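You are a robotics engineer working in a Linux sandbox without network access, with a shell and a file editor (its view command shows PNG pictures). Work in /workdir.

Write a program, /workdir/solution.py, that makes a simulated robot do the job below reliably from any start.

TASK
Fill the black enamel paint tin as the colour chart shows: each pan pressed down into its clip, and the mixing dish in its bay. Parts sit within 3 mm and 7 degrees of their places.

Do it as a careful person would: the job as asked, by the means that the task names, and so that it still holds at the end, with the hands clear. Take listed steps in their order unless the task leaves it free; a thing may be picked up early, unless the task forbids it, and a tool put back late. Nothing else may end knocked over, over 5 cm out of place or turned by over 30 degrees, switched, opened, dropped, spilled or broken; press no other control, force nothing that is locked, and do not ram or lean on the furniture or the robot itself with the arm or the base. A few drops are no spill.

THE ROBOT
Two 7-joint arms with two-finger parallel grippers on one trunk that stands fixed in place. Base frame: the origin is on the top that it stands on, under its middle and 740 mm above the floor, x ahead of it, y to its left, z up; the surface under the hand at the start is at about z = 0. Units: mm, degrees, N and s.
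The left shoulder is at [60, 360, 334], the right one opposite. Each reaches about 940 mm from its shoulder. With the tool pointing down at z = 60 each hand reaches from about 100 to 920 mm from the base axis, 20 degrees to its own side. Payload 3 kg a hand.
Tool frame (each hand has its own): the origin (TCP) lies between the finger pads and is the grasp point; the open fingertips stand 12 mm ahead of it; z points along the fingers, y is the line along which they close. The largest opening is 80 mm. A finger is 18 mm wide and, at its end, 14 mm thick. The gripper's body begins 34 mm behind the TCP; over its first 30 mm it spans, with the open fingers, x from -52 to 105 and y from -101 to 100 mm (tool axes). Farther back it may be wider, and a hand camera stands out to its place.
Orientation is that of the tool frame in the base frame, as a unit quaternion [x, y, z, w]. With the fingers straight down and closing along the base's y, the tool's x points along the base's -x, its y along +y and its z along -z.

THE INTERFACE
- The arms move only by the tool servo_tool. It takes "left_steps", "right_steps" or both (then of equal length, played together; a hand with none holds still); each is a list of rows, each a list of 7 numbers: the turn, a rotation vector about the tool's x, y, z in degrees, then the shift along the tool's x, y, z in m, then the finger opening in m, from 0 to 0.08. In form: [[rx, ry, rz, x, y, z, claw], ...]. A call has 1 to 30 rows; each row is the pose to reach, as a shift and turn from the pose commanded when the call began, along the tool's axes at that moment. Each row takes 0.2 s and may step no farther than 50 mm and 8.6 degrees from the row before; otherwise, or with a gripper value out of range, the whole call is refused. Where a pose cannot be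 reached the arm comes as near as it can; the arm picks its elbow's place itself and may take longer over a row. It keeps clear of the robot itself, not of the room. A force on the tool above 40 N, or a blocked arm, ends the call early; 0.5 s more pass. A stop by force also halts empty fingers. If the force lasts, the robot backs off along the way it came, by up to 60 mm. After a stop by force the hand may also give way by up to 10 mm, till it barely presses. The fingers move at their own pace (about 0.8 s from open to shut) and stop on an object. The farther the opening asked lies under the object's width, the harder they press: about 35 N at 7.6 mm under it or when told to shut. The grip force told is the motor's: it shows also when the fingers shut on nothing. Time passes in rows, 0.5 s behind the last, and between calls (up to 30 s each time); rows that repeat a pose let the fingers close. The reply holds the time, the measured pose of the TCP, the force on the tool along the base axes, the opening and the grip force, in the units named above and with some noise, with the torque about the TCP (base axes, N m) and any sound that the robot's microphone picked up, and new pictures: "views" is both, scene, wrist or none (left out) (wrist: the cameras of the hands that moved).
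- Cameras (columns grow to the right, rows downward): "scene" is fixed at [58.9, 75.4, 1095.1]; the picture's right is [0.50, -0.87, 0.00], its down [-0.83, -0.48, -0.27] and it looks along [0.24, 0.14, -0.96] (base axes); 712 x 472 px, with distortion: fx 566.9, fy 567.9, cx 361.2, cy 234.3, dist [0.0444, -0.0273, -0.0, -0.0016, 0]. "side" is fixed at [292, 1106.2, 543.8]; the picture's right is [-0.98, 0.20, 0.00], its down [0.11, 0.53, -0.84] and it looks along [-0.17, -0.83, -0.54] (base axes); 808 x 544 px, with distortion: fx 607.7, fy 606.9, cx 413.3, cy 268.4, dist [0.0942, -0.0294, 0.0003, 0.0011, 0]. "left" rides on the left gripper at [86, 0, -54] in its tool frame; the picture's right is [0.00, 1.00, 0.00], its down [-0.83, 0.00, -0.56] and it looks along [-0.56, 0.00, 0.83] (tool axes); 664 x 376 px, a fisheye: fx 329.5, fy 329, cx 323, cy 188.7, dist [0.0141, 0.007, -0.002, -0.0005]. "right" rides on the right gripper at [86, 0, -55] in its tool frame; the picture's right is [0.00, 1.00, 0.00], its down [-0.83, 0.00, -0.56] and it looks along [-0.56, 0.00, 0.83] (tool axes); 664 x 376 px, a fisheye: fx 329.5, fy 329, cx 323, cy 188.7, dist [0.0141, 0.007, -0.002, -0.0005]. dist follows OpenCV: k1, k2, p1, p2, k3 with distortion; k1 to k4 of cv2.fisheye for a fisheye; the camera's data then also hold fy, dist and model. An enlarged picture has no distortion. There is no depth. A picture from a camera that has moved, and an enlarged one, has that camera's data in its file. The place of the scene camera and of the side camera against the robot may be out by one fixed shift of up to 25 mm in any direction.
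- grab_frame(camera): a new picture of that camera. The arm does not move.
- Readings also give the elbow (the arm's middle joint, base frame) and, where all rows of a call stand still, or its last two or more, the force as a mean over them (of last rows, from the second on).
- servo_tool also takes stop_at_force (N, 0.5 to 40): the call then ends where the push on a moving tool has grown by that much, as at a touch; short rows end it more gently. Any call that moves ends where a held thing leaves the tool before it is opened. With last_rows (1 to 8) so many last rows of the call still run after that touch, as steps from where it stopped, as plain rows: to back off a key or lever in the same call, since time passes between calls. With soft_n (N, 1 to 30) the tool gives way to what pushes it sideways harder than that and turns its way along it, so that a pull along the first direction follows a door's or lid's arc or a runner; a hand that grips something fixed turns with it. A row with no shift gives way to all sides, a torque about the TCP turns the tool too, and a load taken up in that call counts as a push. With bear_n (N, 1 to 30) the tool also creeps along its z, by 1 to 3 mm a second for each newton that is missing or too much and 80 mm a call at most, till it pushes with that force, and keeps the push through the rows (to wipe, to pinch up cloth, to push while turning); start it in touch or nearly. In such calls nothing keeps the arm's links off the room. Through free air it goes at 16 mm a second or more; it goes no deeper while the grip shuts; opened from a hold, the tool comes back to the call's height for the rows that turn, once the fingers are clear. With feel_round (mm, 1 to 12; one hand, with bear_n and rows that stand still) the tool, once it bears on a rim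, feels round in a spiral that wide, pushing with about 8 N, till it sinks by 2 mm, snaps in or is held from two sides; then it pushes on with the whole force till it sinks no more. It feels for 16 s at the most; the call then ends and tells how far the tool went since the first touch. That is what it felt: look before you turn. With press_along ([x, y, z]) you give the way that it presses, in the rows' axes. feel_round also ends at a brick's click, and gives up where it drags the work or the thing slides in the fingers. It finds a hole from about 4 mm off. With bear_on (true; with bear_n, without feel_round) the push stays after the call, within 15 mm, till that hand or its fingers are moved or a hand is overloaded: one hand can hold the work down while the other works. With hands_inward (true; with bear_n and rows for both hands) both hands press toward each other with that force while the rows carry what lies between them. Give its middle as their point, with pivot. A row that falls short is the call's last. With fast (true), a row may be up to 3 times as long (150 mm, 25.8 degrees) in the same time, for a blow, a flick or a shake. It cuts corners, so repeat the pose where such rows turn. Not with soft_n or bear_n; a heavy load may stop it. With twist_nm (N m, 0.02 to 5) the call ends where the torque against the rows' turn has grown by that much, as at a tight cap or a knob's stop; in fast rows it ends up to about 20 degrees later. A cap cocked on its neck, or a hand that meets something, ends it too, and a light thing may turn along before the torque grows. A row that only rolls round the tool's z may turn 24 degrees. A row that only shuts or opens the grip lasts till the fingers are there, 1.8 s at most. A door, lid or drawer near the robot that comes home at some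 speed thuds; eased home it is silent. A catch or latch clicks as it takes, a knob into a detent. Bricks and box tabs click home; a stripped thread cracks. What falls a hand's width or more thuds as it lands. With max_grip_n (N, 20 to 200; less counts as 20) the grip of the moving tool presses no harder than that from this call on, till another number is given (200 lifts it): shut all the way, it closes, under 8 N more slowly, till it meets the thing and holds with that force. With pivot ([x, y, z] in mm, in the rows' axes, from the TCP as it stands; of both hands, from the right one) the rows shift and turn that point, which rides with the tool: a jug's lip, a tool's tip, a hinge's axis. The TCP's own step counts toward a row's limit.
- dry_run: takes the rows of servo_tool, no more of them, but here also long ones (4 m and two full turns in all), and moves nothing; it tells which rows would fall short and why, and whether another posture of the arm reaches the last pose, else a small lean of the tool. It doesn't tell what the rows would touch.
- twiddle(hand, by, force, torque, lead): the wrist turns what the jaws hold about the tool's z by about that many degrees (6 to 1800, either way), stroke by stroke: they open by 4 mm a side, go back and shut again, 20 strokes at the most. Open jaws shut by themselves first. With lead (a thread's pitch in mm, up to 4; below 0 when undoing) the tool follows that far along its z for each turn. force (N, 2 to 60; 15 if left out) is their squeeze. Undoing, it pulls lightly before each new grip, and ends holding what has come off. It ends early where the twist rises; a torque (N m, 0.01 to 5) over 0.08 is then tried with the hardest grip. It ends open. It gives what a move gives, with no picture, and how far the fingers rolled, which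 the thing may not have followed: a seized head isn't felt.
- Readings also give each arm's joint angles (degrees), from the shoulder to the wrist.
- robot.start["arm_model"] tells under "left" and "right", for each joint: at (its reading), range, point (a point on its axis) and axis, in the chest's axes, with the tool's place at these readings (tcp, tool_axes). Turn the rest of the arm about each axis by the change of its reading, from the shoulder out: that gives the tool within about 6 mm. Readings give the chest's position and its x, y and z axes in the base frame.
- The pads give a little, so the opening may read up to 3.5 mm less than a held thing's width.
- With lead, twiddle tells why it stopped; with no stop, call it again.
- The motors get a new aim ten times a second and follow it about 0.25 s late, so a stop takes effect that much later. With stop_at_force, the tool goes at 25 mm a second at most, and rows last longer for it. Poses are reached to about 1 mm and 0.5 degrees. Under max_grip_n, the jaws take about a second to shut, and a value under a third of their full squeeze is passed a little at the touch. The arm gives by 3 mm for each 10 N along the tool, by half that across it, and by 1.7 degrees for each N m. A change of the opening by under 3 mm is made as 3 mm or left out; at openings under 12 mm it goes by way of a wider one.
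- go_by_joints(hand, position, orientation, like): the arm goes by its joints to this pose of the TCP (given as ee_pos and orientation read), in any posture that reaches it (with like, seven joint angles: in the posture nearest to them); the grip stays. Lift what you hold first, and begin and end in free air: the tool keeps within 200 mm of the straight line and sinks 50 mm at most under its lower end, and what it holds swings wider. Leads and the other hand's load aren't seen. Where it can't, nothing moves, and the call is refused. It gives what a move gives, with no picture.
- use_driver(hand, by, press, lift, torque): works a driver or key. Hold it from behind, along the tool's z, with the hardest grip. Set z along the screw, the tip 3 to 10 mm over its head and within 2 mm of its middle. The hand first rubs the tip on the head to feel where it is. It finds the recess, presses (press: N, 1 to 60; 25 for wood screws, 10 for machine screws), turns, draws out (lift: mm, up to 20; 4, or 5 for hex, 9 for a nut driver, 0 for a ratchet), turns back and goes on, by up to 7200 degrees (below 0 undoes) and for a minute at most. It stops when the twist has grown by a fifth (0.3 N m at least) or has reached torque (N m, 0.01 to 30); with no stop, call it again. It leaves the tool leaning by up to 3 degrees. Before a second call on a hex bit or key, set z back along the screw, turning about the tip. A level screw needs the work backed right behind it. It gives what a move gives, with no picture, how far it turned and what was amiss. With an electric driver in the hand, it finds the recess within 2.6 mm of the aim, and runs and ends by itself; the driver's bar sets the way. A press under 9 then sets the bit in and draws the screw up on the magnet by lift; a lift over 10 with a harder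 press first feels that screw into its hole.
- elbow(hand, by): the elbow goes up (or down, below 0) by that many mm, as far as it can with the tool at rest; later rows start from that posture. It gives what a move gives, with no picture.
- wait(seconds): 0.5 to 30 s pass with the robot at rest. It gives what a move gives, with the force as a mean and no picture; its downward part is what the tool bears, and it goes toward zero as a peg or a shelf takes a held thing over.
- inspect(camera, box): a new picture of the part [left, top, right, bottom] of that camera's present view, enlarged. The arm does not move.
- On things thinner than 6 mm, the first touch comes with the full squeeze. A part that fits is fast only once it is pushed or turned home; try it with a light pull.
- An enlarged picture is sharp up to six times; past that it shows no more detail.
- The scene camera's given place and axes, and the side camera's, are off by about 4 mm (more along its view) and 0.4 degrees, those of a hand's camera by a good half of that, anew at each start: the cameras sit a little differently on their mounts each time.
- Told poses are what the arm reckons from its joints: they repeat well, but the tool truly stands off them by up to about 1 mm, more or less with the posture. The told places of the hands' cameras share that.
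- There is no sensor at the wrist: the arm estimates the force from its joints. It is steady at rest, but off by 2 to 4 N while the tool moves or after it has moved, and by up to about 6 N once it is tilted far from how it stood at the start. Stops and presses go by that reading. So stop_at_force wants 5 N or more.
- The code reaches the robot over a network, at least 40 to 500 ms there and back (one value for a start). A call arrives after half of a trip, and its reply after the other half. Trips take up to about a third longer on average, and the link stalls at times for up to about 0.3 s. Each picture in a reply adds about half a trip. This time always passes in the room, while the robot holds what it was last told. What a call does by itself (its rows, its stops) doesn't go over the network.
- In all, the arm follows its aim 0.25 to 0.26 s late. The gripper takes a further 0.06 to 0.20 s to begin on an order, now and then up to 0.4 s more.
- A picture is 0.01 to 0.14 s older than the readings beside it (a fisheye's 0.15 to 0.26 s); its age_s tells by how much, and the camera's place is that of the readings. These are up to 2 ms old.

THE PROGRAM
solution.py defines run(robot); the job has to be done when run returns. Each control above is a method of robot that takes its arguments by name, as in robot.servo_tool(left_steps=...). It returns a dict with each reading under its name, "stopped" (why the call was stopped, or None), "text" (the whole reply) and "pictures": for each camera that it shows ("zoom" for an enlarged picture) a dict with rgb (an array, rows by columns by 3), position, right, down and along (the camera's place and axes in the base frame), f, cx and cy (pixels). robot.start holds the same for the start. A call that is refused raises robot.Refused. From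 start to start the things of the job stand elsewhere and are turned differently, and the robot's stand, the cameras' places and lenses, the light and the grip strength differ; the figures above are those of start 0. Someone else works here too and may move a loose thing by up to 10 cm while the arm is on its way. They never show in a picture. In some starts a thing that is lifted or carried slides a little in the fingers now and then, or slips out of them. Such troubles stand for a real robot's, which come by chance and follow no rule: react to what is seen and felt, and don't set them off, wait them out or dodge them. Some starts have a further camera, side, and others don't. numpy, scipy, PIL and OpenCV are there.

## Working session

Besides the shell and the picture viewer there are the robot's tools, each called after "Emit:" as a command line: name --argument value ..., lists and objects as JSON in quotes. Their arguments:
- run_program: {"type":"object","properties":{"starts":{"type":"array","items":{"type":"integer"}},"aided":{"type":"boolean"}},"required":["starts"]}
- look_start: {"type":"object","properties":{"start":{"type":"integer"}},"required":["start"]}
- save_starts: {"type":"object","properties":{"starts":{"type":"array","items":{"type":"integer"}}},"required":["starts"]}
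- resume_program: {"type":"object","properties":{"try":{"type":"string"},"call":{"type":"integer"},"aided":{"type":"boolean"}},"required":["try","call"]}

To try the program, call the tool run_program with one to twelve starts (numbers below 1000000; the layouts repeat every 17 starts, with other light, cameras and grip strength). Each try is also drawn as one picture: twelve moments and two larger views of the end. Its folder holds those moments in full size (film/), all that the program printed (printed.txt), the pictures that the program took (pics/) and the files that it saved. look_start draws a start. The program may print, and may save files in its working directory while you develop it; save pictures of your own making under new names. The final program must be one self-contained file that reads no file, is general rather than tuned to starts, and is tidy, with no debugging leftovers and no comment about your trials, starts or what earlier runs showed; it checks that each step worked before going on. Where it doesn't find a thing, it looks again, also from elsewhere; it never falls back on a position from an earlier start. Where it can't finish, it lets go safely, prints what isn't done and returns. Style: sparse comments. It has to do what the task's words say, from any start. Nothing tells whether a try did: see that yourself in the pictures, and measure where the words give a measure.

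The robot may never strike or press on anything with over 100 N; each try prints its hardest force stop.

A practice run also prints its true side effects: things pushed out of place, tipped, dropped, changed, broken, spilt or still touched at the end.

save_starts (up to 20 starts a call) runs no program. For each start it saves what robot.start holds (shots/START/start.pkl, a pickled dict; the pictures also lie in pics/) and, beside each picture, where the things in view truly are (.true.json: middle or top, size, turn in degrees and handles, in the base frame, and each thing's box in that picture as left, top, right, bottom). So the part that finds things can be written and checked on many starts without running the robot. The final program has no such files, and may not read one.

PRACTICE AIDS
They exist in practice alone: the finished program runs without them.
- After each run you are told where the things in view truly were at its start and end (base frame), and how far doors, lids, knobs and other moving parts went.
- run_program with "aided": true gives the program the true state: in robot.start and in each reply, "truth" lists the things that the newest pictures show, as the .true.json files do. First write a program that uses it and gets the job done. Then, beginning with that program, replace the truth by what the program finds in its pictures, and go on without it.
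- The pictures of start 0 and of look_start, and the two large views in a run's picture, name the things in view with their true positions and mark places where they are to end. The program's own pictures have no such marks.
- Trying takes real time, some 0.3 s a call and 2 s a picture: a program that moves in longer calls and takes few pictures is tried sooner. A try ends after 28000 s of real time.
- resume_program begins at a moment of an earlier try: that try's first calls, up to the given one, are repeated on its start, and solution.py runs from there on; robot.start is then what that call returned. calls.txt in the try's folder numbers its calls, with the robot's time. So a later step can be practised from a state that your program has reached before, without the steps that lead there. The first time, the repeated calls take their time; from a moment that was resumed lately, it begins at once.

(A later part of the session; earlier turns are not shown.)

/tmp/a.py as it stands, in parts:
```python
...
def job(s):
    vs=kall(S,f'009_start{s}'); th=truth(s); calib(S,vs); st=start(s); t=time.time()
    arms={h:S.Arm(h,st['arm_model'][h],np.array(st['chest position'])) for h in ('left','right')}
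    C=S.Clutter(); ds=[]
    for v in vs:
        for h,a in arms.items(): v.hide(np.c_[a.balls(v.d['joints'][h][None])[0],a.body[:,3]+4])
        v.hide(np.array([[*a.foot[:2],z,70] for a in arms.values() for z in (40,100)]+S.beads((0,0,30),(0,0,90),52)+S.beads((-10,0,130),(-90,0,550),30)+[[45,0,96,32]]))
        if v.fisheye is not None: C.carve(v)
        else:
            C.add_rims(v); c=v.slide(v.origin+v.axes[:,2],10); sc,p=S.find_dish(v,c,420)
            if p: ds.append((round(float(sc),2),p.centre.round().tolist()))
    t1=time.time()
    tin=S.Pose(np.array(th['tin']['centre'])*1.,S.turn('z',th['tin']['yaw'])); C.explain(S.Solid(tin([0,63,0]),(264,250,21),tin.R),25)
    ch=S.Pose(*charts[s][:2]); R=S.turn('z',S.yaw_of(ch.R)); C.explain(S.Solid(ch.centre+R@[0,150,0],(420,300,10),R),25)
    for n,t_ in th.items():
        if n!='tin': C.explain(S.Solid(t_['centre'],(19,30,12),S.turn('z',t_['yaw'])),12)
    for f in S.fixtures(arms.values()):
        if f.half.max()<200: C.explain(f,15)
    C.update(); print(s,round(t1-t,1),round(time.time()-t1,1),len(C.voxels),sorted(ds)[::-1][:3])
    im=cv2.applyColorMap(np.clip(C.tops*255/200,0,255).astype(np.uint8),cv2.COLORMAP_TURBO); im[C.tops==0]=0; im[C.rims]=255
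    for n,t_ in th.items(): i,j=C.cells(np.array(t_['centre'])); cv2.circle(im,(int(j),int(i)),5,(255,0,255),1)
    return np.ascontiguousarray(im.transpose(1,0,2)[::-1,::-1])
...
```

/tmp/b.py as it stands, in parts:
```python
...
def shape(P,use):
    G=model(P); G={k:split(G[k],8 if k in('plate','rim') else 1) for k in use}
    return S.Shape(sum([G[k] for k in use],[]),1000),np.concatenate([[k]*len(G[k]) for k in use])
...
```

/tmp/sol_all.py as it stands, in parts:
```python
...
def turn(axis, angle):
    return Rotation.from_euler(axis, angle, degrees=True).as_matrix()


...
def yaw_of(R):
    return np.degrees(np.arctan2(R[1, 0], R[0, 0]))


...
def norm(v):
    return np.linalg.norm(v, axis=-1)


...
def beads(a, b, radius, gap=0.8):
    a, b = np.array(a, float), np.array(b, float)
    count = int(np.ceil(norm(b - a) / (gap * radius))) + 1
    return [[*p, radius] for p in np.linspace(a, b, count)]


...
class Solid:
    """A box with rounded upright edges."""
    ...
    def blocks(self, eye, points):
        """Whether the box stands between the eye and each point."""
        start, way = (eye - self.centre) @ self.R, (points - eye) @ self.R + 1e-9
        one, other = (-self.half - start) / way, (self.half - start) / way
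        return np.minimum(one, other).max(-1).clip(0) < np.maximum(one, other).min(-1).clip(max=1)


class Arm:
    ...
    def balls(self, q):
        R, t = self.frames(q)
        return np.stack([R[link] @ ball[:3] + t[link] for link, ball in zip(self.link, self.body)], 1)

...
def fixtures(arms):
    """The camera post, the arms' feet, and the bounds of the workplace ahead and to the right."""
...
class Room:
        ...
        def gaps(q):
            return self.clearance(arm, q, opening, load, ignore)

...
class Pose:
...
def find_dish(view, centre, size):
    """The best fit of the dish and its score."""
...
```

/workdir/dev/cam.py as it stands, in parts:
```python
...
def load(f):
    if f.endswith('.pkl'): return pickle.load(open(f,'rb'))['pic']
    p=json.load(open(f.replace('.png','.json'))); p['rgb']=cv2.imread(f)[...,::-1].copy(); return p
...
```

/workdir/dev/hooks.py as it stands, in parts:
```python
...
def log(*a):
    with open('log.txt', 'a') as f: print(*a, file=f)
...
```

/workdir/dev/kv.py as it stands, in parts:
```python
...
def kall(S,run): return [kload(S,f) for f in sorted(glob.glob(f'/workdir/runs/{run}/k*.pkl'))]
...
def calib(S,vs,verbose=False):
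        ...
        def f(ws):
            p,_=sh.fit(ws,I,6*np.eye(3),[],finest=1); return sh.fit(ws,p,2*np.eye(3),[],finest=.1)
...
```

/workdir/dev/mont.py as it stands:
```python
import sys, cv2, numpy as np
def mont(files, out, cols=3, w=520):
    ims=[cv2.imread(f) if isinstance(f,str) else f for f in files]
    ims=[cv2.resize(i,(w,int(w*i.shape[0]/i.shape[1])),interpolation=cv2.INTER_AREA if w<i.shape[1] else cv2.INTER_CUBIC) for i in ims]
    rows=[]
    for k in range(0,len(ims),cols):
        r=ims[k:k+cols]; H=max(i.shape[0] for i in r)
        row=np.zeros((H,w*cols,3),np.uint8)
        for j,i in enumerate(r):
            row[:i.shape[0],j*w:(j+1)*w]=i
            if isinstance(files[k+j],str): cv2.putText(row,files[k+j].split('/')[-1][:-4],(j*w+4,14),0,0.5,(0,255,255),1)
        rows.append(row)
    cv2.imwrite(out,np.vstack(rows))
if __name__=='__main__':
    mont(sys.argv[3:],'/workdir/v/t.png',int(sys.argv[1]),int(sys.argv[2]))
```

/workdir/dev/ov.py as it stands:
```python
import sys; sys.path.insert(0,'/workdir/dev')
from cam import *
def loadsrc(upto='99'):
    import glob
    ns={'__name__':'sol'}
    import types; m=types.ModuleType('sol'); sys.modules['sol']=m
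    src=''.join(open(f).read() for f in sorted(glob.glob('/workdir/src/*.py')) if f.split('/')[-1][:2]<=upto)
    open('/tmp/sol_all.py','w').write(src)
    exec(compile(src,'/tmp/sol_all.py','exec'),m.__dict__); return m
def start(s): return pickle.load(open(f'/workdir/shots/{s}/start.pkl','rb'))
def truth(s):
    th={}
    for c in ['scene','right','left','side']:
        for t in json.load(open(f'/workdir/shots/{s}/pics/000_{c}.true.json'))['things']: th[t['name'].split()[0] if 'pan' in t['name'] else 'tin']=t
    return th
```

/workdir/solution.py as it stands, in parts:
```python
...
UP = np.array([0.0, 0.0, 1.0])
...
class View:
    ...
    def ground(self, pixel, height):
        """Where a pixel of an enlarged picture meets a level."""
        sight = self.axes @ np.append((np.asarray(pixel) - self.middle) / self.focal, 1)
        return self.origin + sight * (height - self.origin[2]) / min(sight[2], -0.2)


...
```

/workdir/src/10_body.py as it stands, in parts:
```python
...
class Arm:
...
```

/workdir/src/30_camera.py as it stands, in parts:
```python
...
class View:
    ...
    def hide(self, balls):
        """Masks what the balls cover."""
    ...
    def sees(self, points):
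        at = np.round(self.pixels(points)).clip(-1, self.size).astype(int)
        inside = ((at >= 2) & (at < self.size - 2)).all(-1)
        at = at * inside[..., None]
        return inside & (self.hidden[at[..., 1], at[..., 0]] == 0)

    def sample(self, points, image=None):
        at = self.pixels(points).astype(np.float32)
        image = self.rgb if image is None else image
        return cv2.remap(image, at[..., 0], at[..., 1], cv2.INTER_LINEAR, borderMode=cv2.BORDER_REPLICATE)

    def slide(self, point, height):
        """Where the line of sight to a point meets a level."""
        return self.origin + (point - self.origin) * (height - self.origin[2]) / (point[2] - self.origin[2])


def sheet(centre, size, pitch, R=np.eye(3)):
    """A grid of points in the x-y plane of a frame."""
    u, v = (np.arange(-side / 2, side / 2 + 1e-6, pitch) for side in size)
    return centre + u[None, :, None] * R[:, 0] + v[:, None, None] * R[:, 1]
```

```bash
cd /workdir; sed -i 's/sorted(ds)\[::-1\]\[:3\])/sorted(ds)[::-1][:3],flush=True)/' /tmp/a.py; cp /tmp/a.py dev/t_clutter.py; time python3 /tmp/a.py; ls -la v/t.png
```

```text
2 12.4 9.1 893256 [(0.57, [388.0, -94.0, 6.0]), (0.39, [241.0, 239.0, -3.0]), (0.34, [242.0, 136.0, -3.0])]
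0 11.8 9.8 916063 [(0.76, [373.0, -24.0, 4.0]), (0.53, [372.0, 8.0, 3.0]), (0.32, [224.0, 474.0, -2.0])]
3 11.4 9.0 875147 [(0.76, [382.0, -202.0, 7.0]), (0.73, [383.0, -203.0, 6.0]), (0.42, [401.0, 55.0, 3.0])]
1 12.5 8.1 909626 [(0.82, [376.0, -103.0, 4.0]), (0.58, [376.0, -134.0, 7.0]), (0.35, [276.0, 243.0, 1.0])]
9 11.7 8.6 912878 [(0.82, [254.0, -186.0, 2.0]), (0.53, [225.0, -201.0, 1.0]), (0.3, [303.0, 376.0, 2.0])]
6 12.5 8.4 890462 [(0.73, [355.0, -39.0, 5.0]), (0.57, [323.0, -39.0, 5.0]), (0.4, [386.0, 213.0, 4.0])]
7 10.6 9.0 872782 [(0.79, [273.0, -385.0, 1.0]), (0.34, [136.0, -40.0, 8.0]), (0.3, [243.0, 420.0, 4.0])]
11 10.8 9.3 866980 [(0.79, [316.0, -200.0, 5.0]), (0.33, [265.0, 135.0, 12.0]), (0.31, [245.0, 241.0, -2.0])]
14 6.3 3.5 910985 [(0.8, [376.0, 97.0, 5.0]), (0.76, [377.0, 97.0, 5.0]), (0.37, [303.0, 444.0, 1.0])]
16 6.1 3.6 906868 [(0.77, [361.0, -102.0, 5.0]), (0.47, [362.0, -70.0, 5.0]), (0.29, [282.0, 162.0, 5.0])]
-rw-r--r-- 1 agent agent 2148240 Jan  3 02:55 v/t.png
real	1m47.885s
user	3m18.686s
sys	0m4.078s
```

View /workdir/v/t.png

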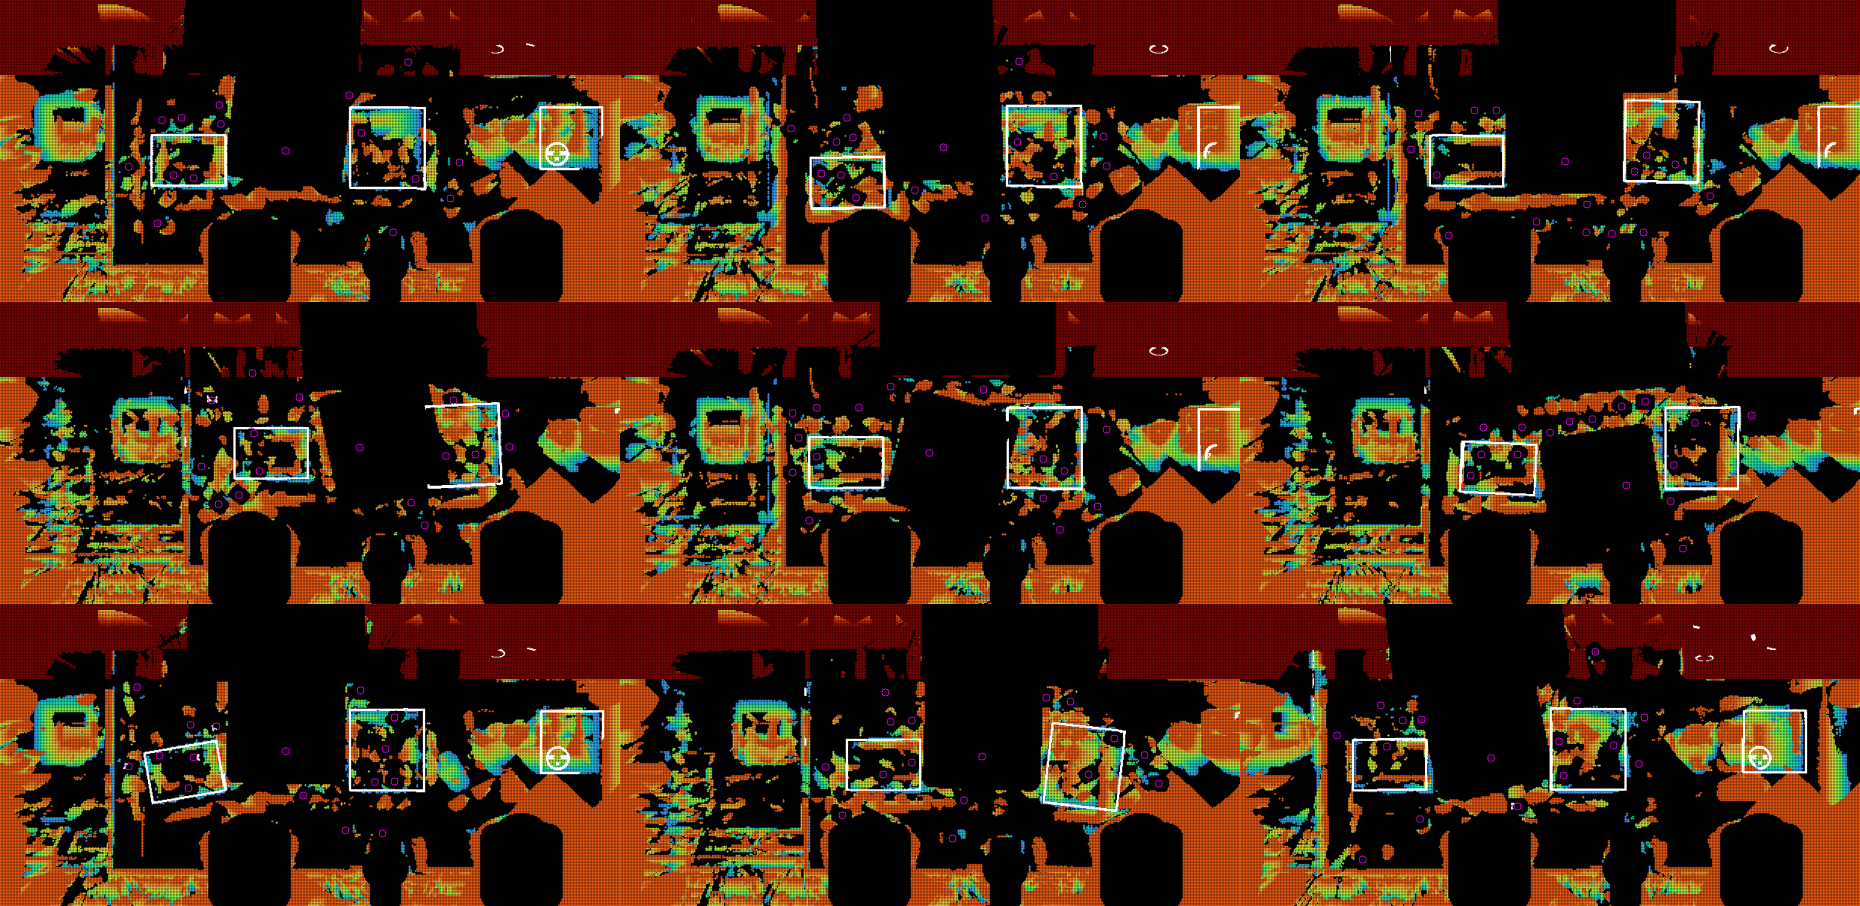

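```bash
cd /workdir; python3 dev/kv.py 009_start0 3 640 "[1,3,5,7,15,27]"
```

```text
(no output)
```

View /workdir/v/t.png

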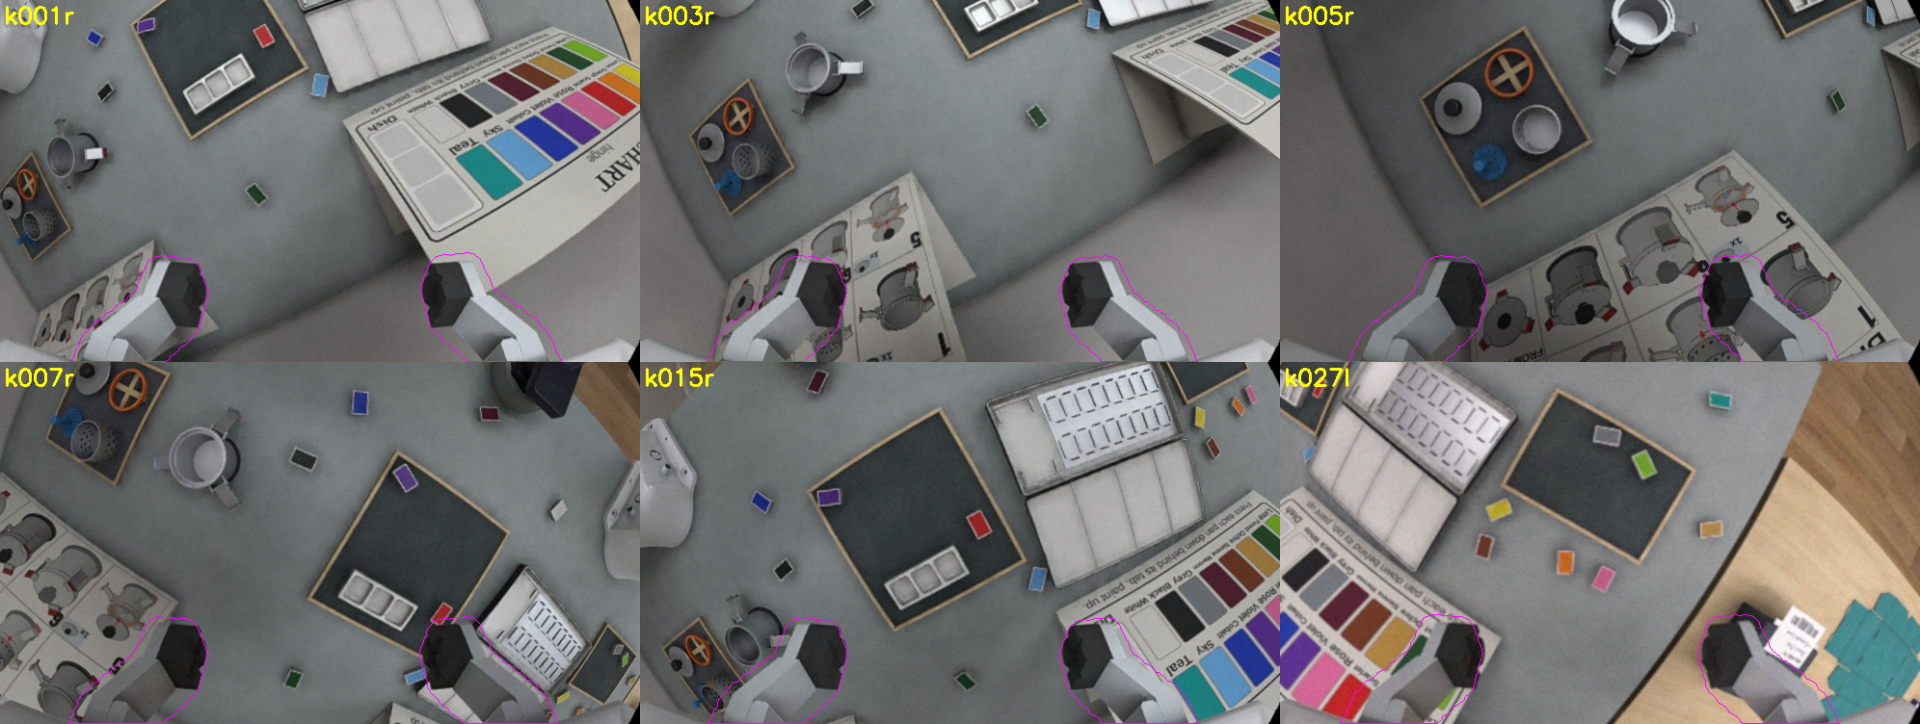

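```bash
cd /workdir; cat > src/45_clutter.py <<'E'
def disc(radius):
    return cv2.getStructuringElement(cv2.MORPH_ELLIPSE, (2 * radius + 1,) * 2)


class Clutter:
    """A height map of all else on the bench: the trays' rims, and what the pictures have not shown to be free."""
    CELL, RIM = 2.0, 10.5
    HEIGHTS = np.array([RIM, 44, 56, 68, 80, 92, 104, 128, 164, 200, 248, 296])

    def __init__(self):
        self.ground = sheet(np.array([300, 200, self.RIM - 1]), (1000, 1800), self.CELL)
        self.rims = np.zeros(self.ground.shape[:2], bool)
        self.rim_view, self.tops = np.zeros((2, *self.rims.shape))

    def cells(self, points):
        at = np.round((points[..., :2] - self.ground[0, 0, :2]) / self.CELL).astype(int)
        return at[..., 1].clip(0, self.rims.shape[0] - 1), at[..., 0].clip(0, self.rims.shape[1] - 1)

    def add_rims(self, view):
        """Rims are narrow strips of wood colour."""
        sight = view.origin - self.ground
        quality = view.sees(self.ground) * (sight[..., 2] / norm(sight)) ** 2 / norm(sight)
        colour = view.sample(self.ground, cv2.GaussianBlur(view.rgb, (0, 0), 1)).astype(np.float32) + 12
        warmth = np.log(colour[..., 0] / colour[..., 2])
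        strip = (cv2.morphologyEx(warmth, cv2.MORPH_TOPHAT, disc(3)) > 0.2) & (quality > 0)
        strip &= warmth > np.log(np.median((view.rgb[..., 0] + 12.0) / (view.rgb[..., 2] + 12.0))) + 0.2
        pieces, _ = ndimage.label(strip, np.ones((3, 3)))
        better = quality > 0.9 * self.rim_view
        self.rims[better] = ((np.bincount(pieces.ravel()) > 22)[pieces] & strip)[better]
        self.rim_view = np.maximum(self.rim_view, quality)

    def carve(self, views, flat, tall):
        """Keeps the space that is unseen, or is seen mostly against edges that no known thing explains."""
        known = self.rims.astype(np.uint8)
        for solid in flat + tall:
            corners = solid.centre + np.array(list(product((-1, 1), repeat=3))) * solid.half @ solid.R.T
            cv2.fillConvexPoly(known, cv2.convexHull(np.int32(self.cells(corners)[::-1]).T.copy()), 1)
        known = cv2.dilate(known, disc(8)) > 0
        voxels = (self.ground[::3, ::3][~known[::3, ::3]] + np.arange(26, 290, 12)[:, None, None] * UP).reshape(-1, 3)
        voxels = voxels[voxels[:, 2] < np.where(voxels[:, 0] > 500, 290, 130)]
        plain, edged, explained, unseen = votes = np.zeros((4, len(voxels)), int)
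        for view in views:
            image = cv2.GaussianBlur(view.rgb.astype(np.float32), (0, 0), 1.3)
            slope = np.sqrt((cv2.Scharr(image, -1, 1, 0) ** 2 + cv2.Scharr(image, -1, 0, 1) ** 2).mean(2)) / 32
            behind = known | ndimage.binary_dilation(
                np.any([solid.blocks(view.origin, self.ground) for solid in tall], 0), iterations=8)
            edge = (view.sample(self.ground, slope) > 0.016 * view.level) & ~behind
            kind = np.where(behind, 2, cv2.morphologyEx(cv2.dilate(np.uint8(edge), disc(2)), cv2.MORPH_CLOSE, disc(5)))
            kind[~view.sees(self.ground) | (norm(self.ground - view.origin) > 2 * view.origin[2])] = 3
            kind[[0, -1]] = kind[:, [0, -1]] = 3
            index = np.flatnonzero(voxels[:, 2] < view.origin[2] - 20)
            votes[kind[self.cells(view.slide(voxels[index], self.RIM))], index] += 1
        taken = voxels[(edged > 3 * plain) & (edged >= explained) | (plain + explained == 0)]
        self.tops[:] = 0
        np.maximum.at(self.tops, self.cells(taken), taken[:, 2] + 6)
        self.tops = cv2.dilate(self.tops, np.ones((3, 3)))

    def update(self):
        layers = [self.rims] + [self.tops > below for below in self.HEIGHTS[:-1]]
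        self.gaps = np.stack([cv2.distanceTransform(1 - np.uint8(layer), cv2.DIST_L2, 5) for layer in layers], -1)
        self.gaps = np.minimum(self.gaps, 500) * self.CELL - self.CELL / 2

    def distance(self, points):
        flat, above = self.gaps[self.cells(points)], points[..., 2:] - self.HEIGHTS
        return (np.hypot(flat.clip(0), above.clip(0)) + np.maximum(flat, above).clip(max=0)).min(-1)


E
python3 - <<'E'
p='/workdir/src/30_camera.py'; s=open(p).read()
s=s.replace("""    def slide(self, point, height):
        \"\"\"Where the line of sight to a point meets a level.\"\"\"
        return self.origin + (point - self.origin) * (height - self.origin[2]) / (point[2] - self.origin[2])
""","""    def slide(self, points, height):
        \"\"\"Where the lines of sight to points meet a level.\"\"\"
        sight = points - self.origin
        return self.origin + sight * (height - self.origin[2]) / sight[..., 2:]
""")
open(p,'w').write(s)
E
cat > dev/t_clutter.py <<'E'
import sys,time; sys.path.insert(0,'dev')
from kv import *
from multiprocessing import Pool
cv2.setNumThreads(1)
np.set_printoptions(suppress=True,linewidth=200)
S=loadsrc('45'); charts=pickle.load(open('/tmp/charts.pkl','rb'))
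DISH={2:(388,-94),0:(373,-24),3:(382,-202),1:(376,-103),9:(254,-186),6:(355,-39),7:(273,-385),11:(316,-200),14:(376,97),16:(361,-102)}
def job(s):
    vs=kall(S,f'009_start{s}'); th=truth(s); calib(S,vs); st=start(s); t=time.time()
    arms={h:S.Arm(h,st['arm_model'][h],np.array(st['chest position'])) for h in ('left','right')}
    C=S.Clutter(); fl=[]
    for v in vs:
        for h,a in arms.items(): v.hide(np.c_[a.balls(v.d['joints'][h][None])[0],a.body[:,3]+4])
        v.hide(np.array([[*a.foot[:2],z,70] for a in arms.values() for z in (40,100)]+S.beads((0,0,30),(0,0,90),52)+S.beads((-10,0,130),(-90,0,550),30)+[[45,0,96,32]]))
        if v.fisheye is None:
            C.add_rims(v); c=v.slide(v.origin+v.axes[:,2],10)
            if np.hypot(*(c[:2]-DISH[s]))<200:
                sc,p=S.find_dish(v,c,420)
                if sc>.55: fl.append(S.Solid(p.centre,S.DISH_SIZE,p.R))
    t1=time.time()
    tin=S.Pose(np.array(th['tin']['centre'])*1.,S.turn('z',th['tin']['yaw'])); fl.append(S.Solid(tin([0,63,0]),(264,250,21),tin.R))
    ch=S.Pose(*charts[s][:2]); R=S.turn('z',S.yaw_of(ch.R@S.CHART_LEAN.T)); tall=[S.Solid(ch([0,148.5,0]),(424,300,6),ch.R)]
    for n,t_ in th.items():
        if n!='tin': fl.append(S.Solid(t_['centre'],(19,30,12),S.turn('z',t_['yaw'])))
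    fl+=[f for f in S.fixtures(arms.values()) if f.half.max()<200]
    C.carve([v for v in vs if v.fisheye is not None],fl,tall)
    C.update(); print(s,round(t1-t,1),round(time.time()-t1,1),flush=True)
    pickle.dump((C.rims,C.tops),open(f'/tmp/clut{s}.pkl','wb'))
    im=cv2.applyColorMap(np.clip(C.tops*255/160,0,255).astype(np.uint8),cv2.COLORMAP_TURBO); im[C.tops==0]=0; im[C.rims]=255
    for n,t_ in th.items(): i,j=C.cells(np.array(t_['centre'])); cv2.circle(im,(int(j),int(i)),5,(255,0,255),1)
    return np.ascontiguousarray(im.transpose(1,0,2)[::-1,::-1][40:-50])
with Pool(2) as P: R=P.map(job,(0,1,2,3,6,7,9,11,14,16))
mont(R[1:],'v/t.png',3,620)
E
time python3 dev/t_clutter.py
```

```text
2 2.4 3.4
0 2.7 3.4
3 2.2 3.3
1 2.3 3.5
6 2.4 3.5
9 2.3 3.4
7 1.9 3.4
11 1.7 3.4
14 1.9 3.1
16 1.7 3.1
real	0m36.803s
user	0m58.735s
sys	0m2.718s
```

View /workdir/v/t.png

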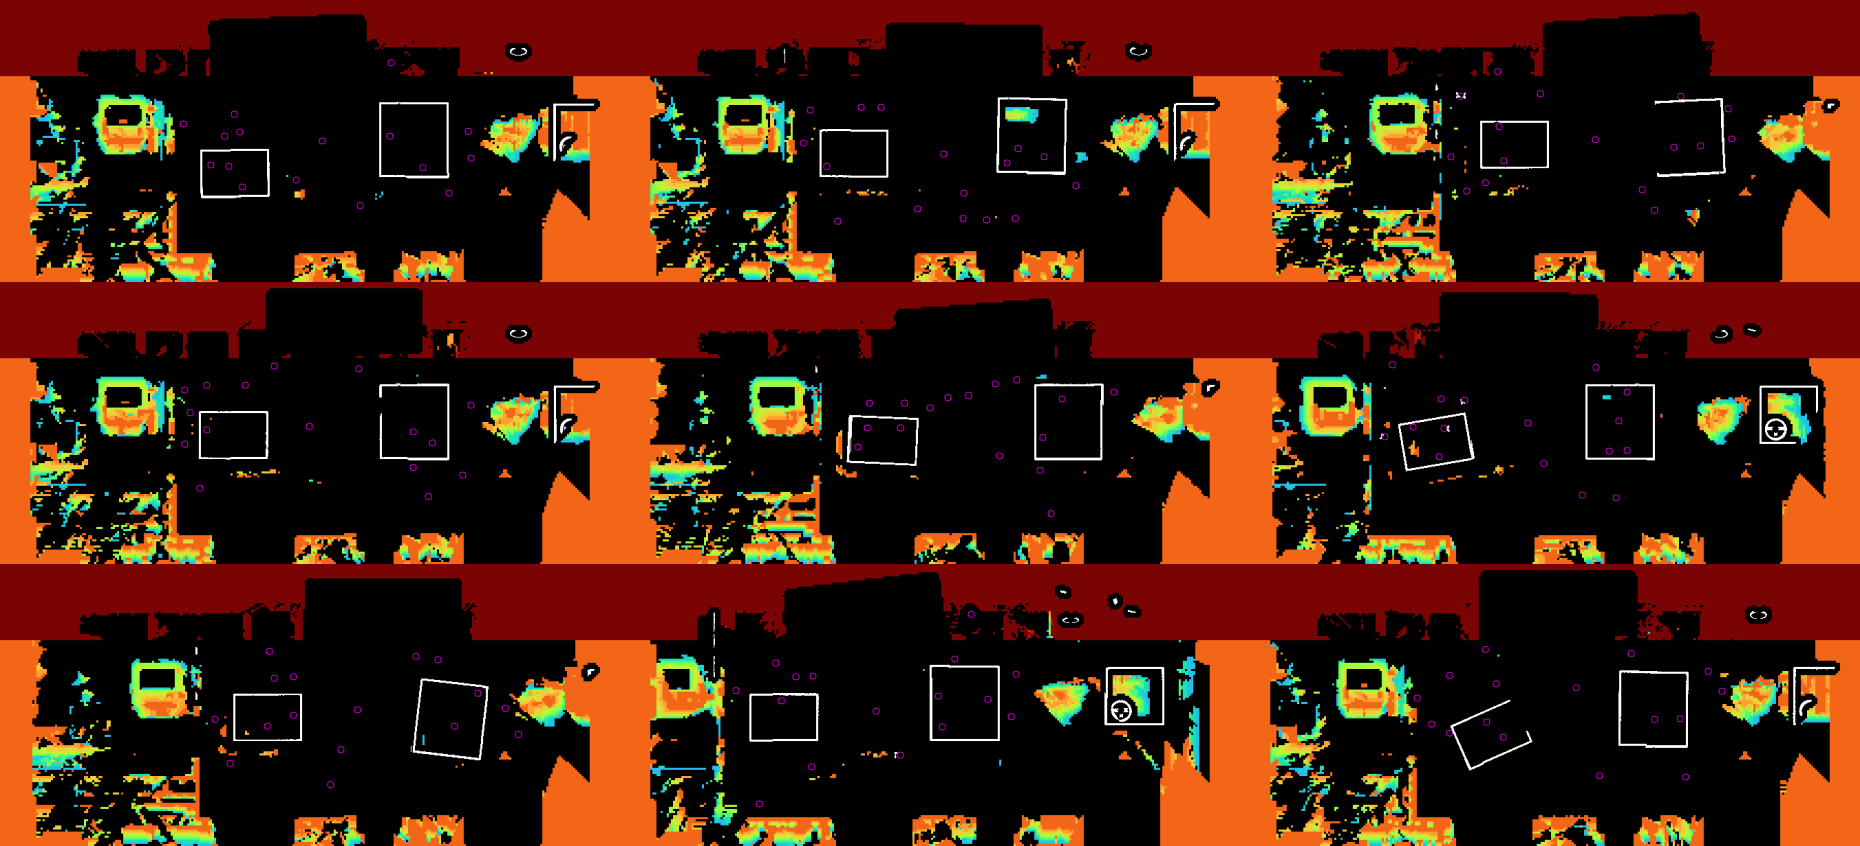

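```bash
cd /workdir; python3 - <<'E'
p='/workdir/src/45_clutter.py'; s=open(p).read()
s=s.replace("""        self.tops[:] = 0
        np.maximum.at(self.tops, self.cells(taken), taken[:, 2] + 6)
        self.tops = cv2.dilate(self.tops, np.ones((3, 3)))
""","""        tops, feet = np.zeros((2, *known.shape))
        np.maximum.at(tops, self.cells(taken), taken[:, 2] + 6)
        feet[self.cells(taken[taken[:, 2] < 55])] = 1
        feet = cv2.morphologyEx(cv2.dilate(feet, np.ones((3, 3))), cv2.MORPH_OPEN, disc(3))
        self.tops = cv2.dilate(tops, np.ones((3, 3))) * cv2.dilate(feet, disc(15))
""")
open(p,'w').write(s)
E
python3 dev/t_clutter.py >/dev/null && echo ok
```

```text
ok
```

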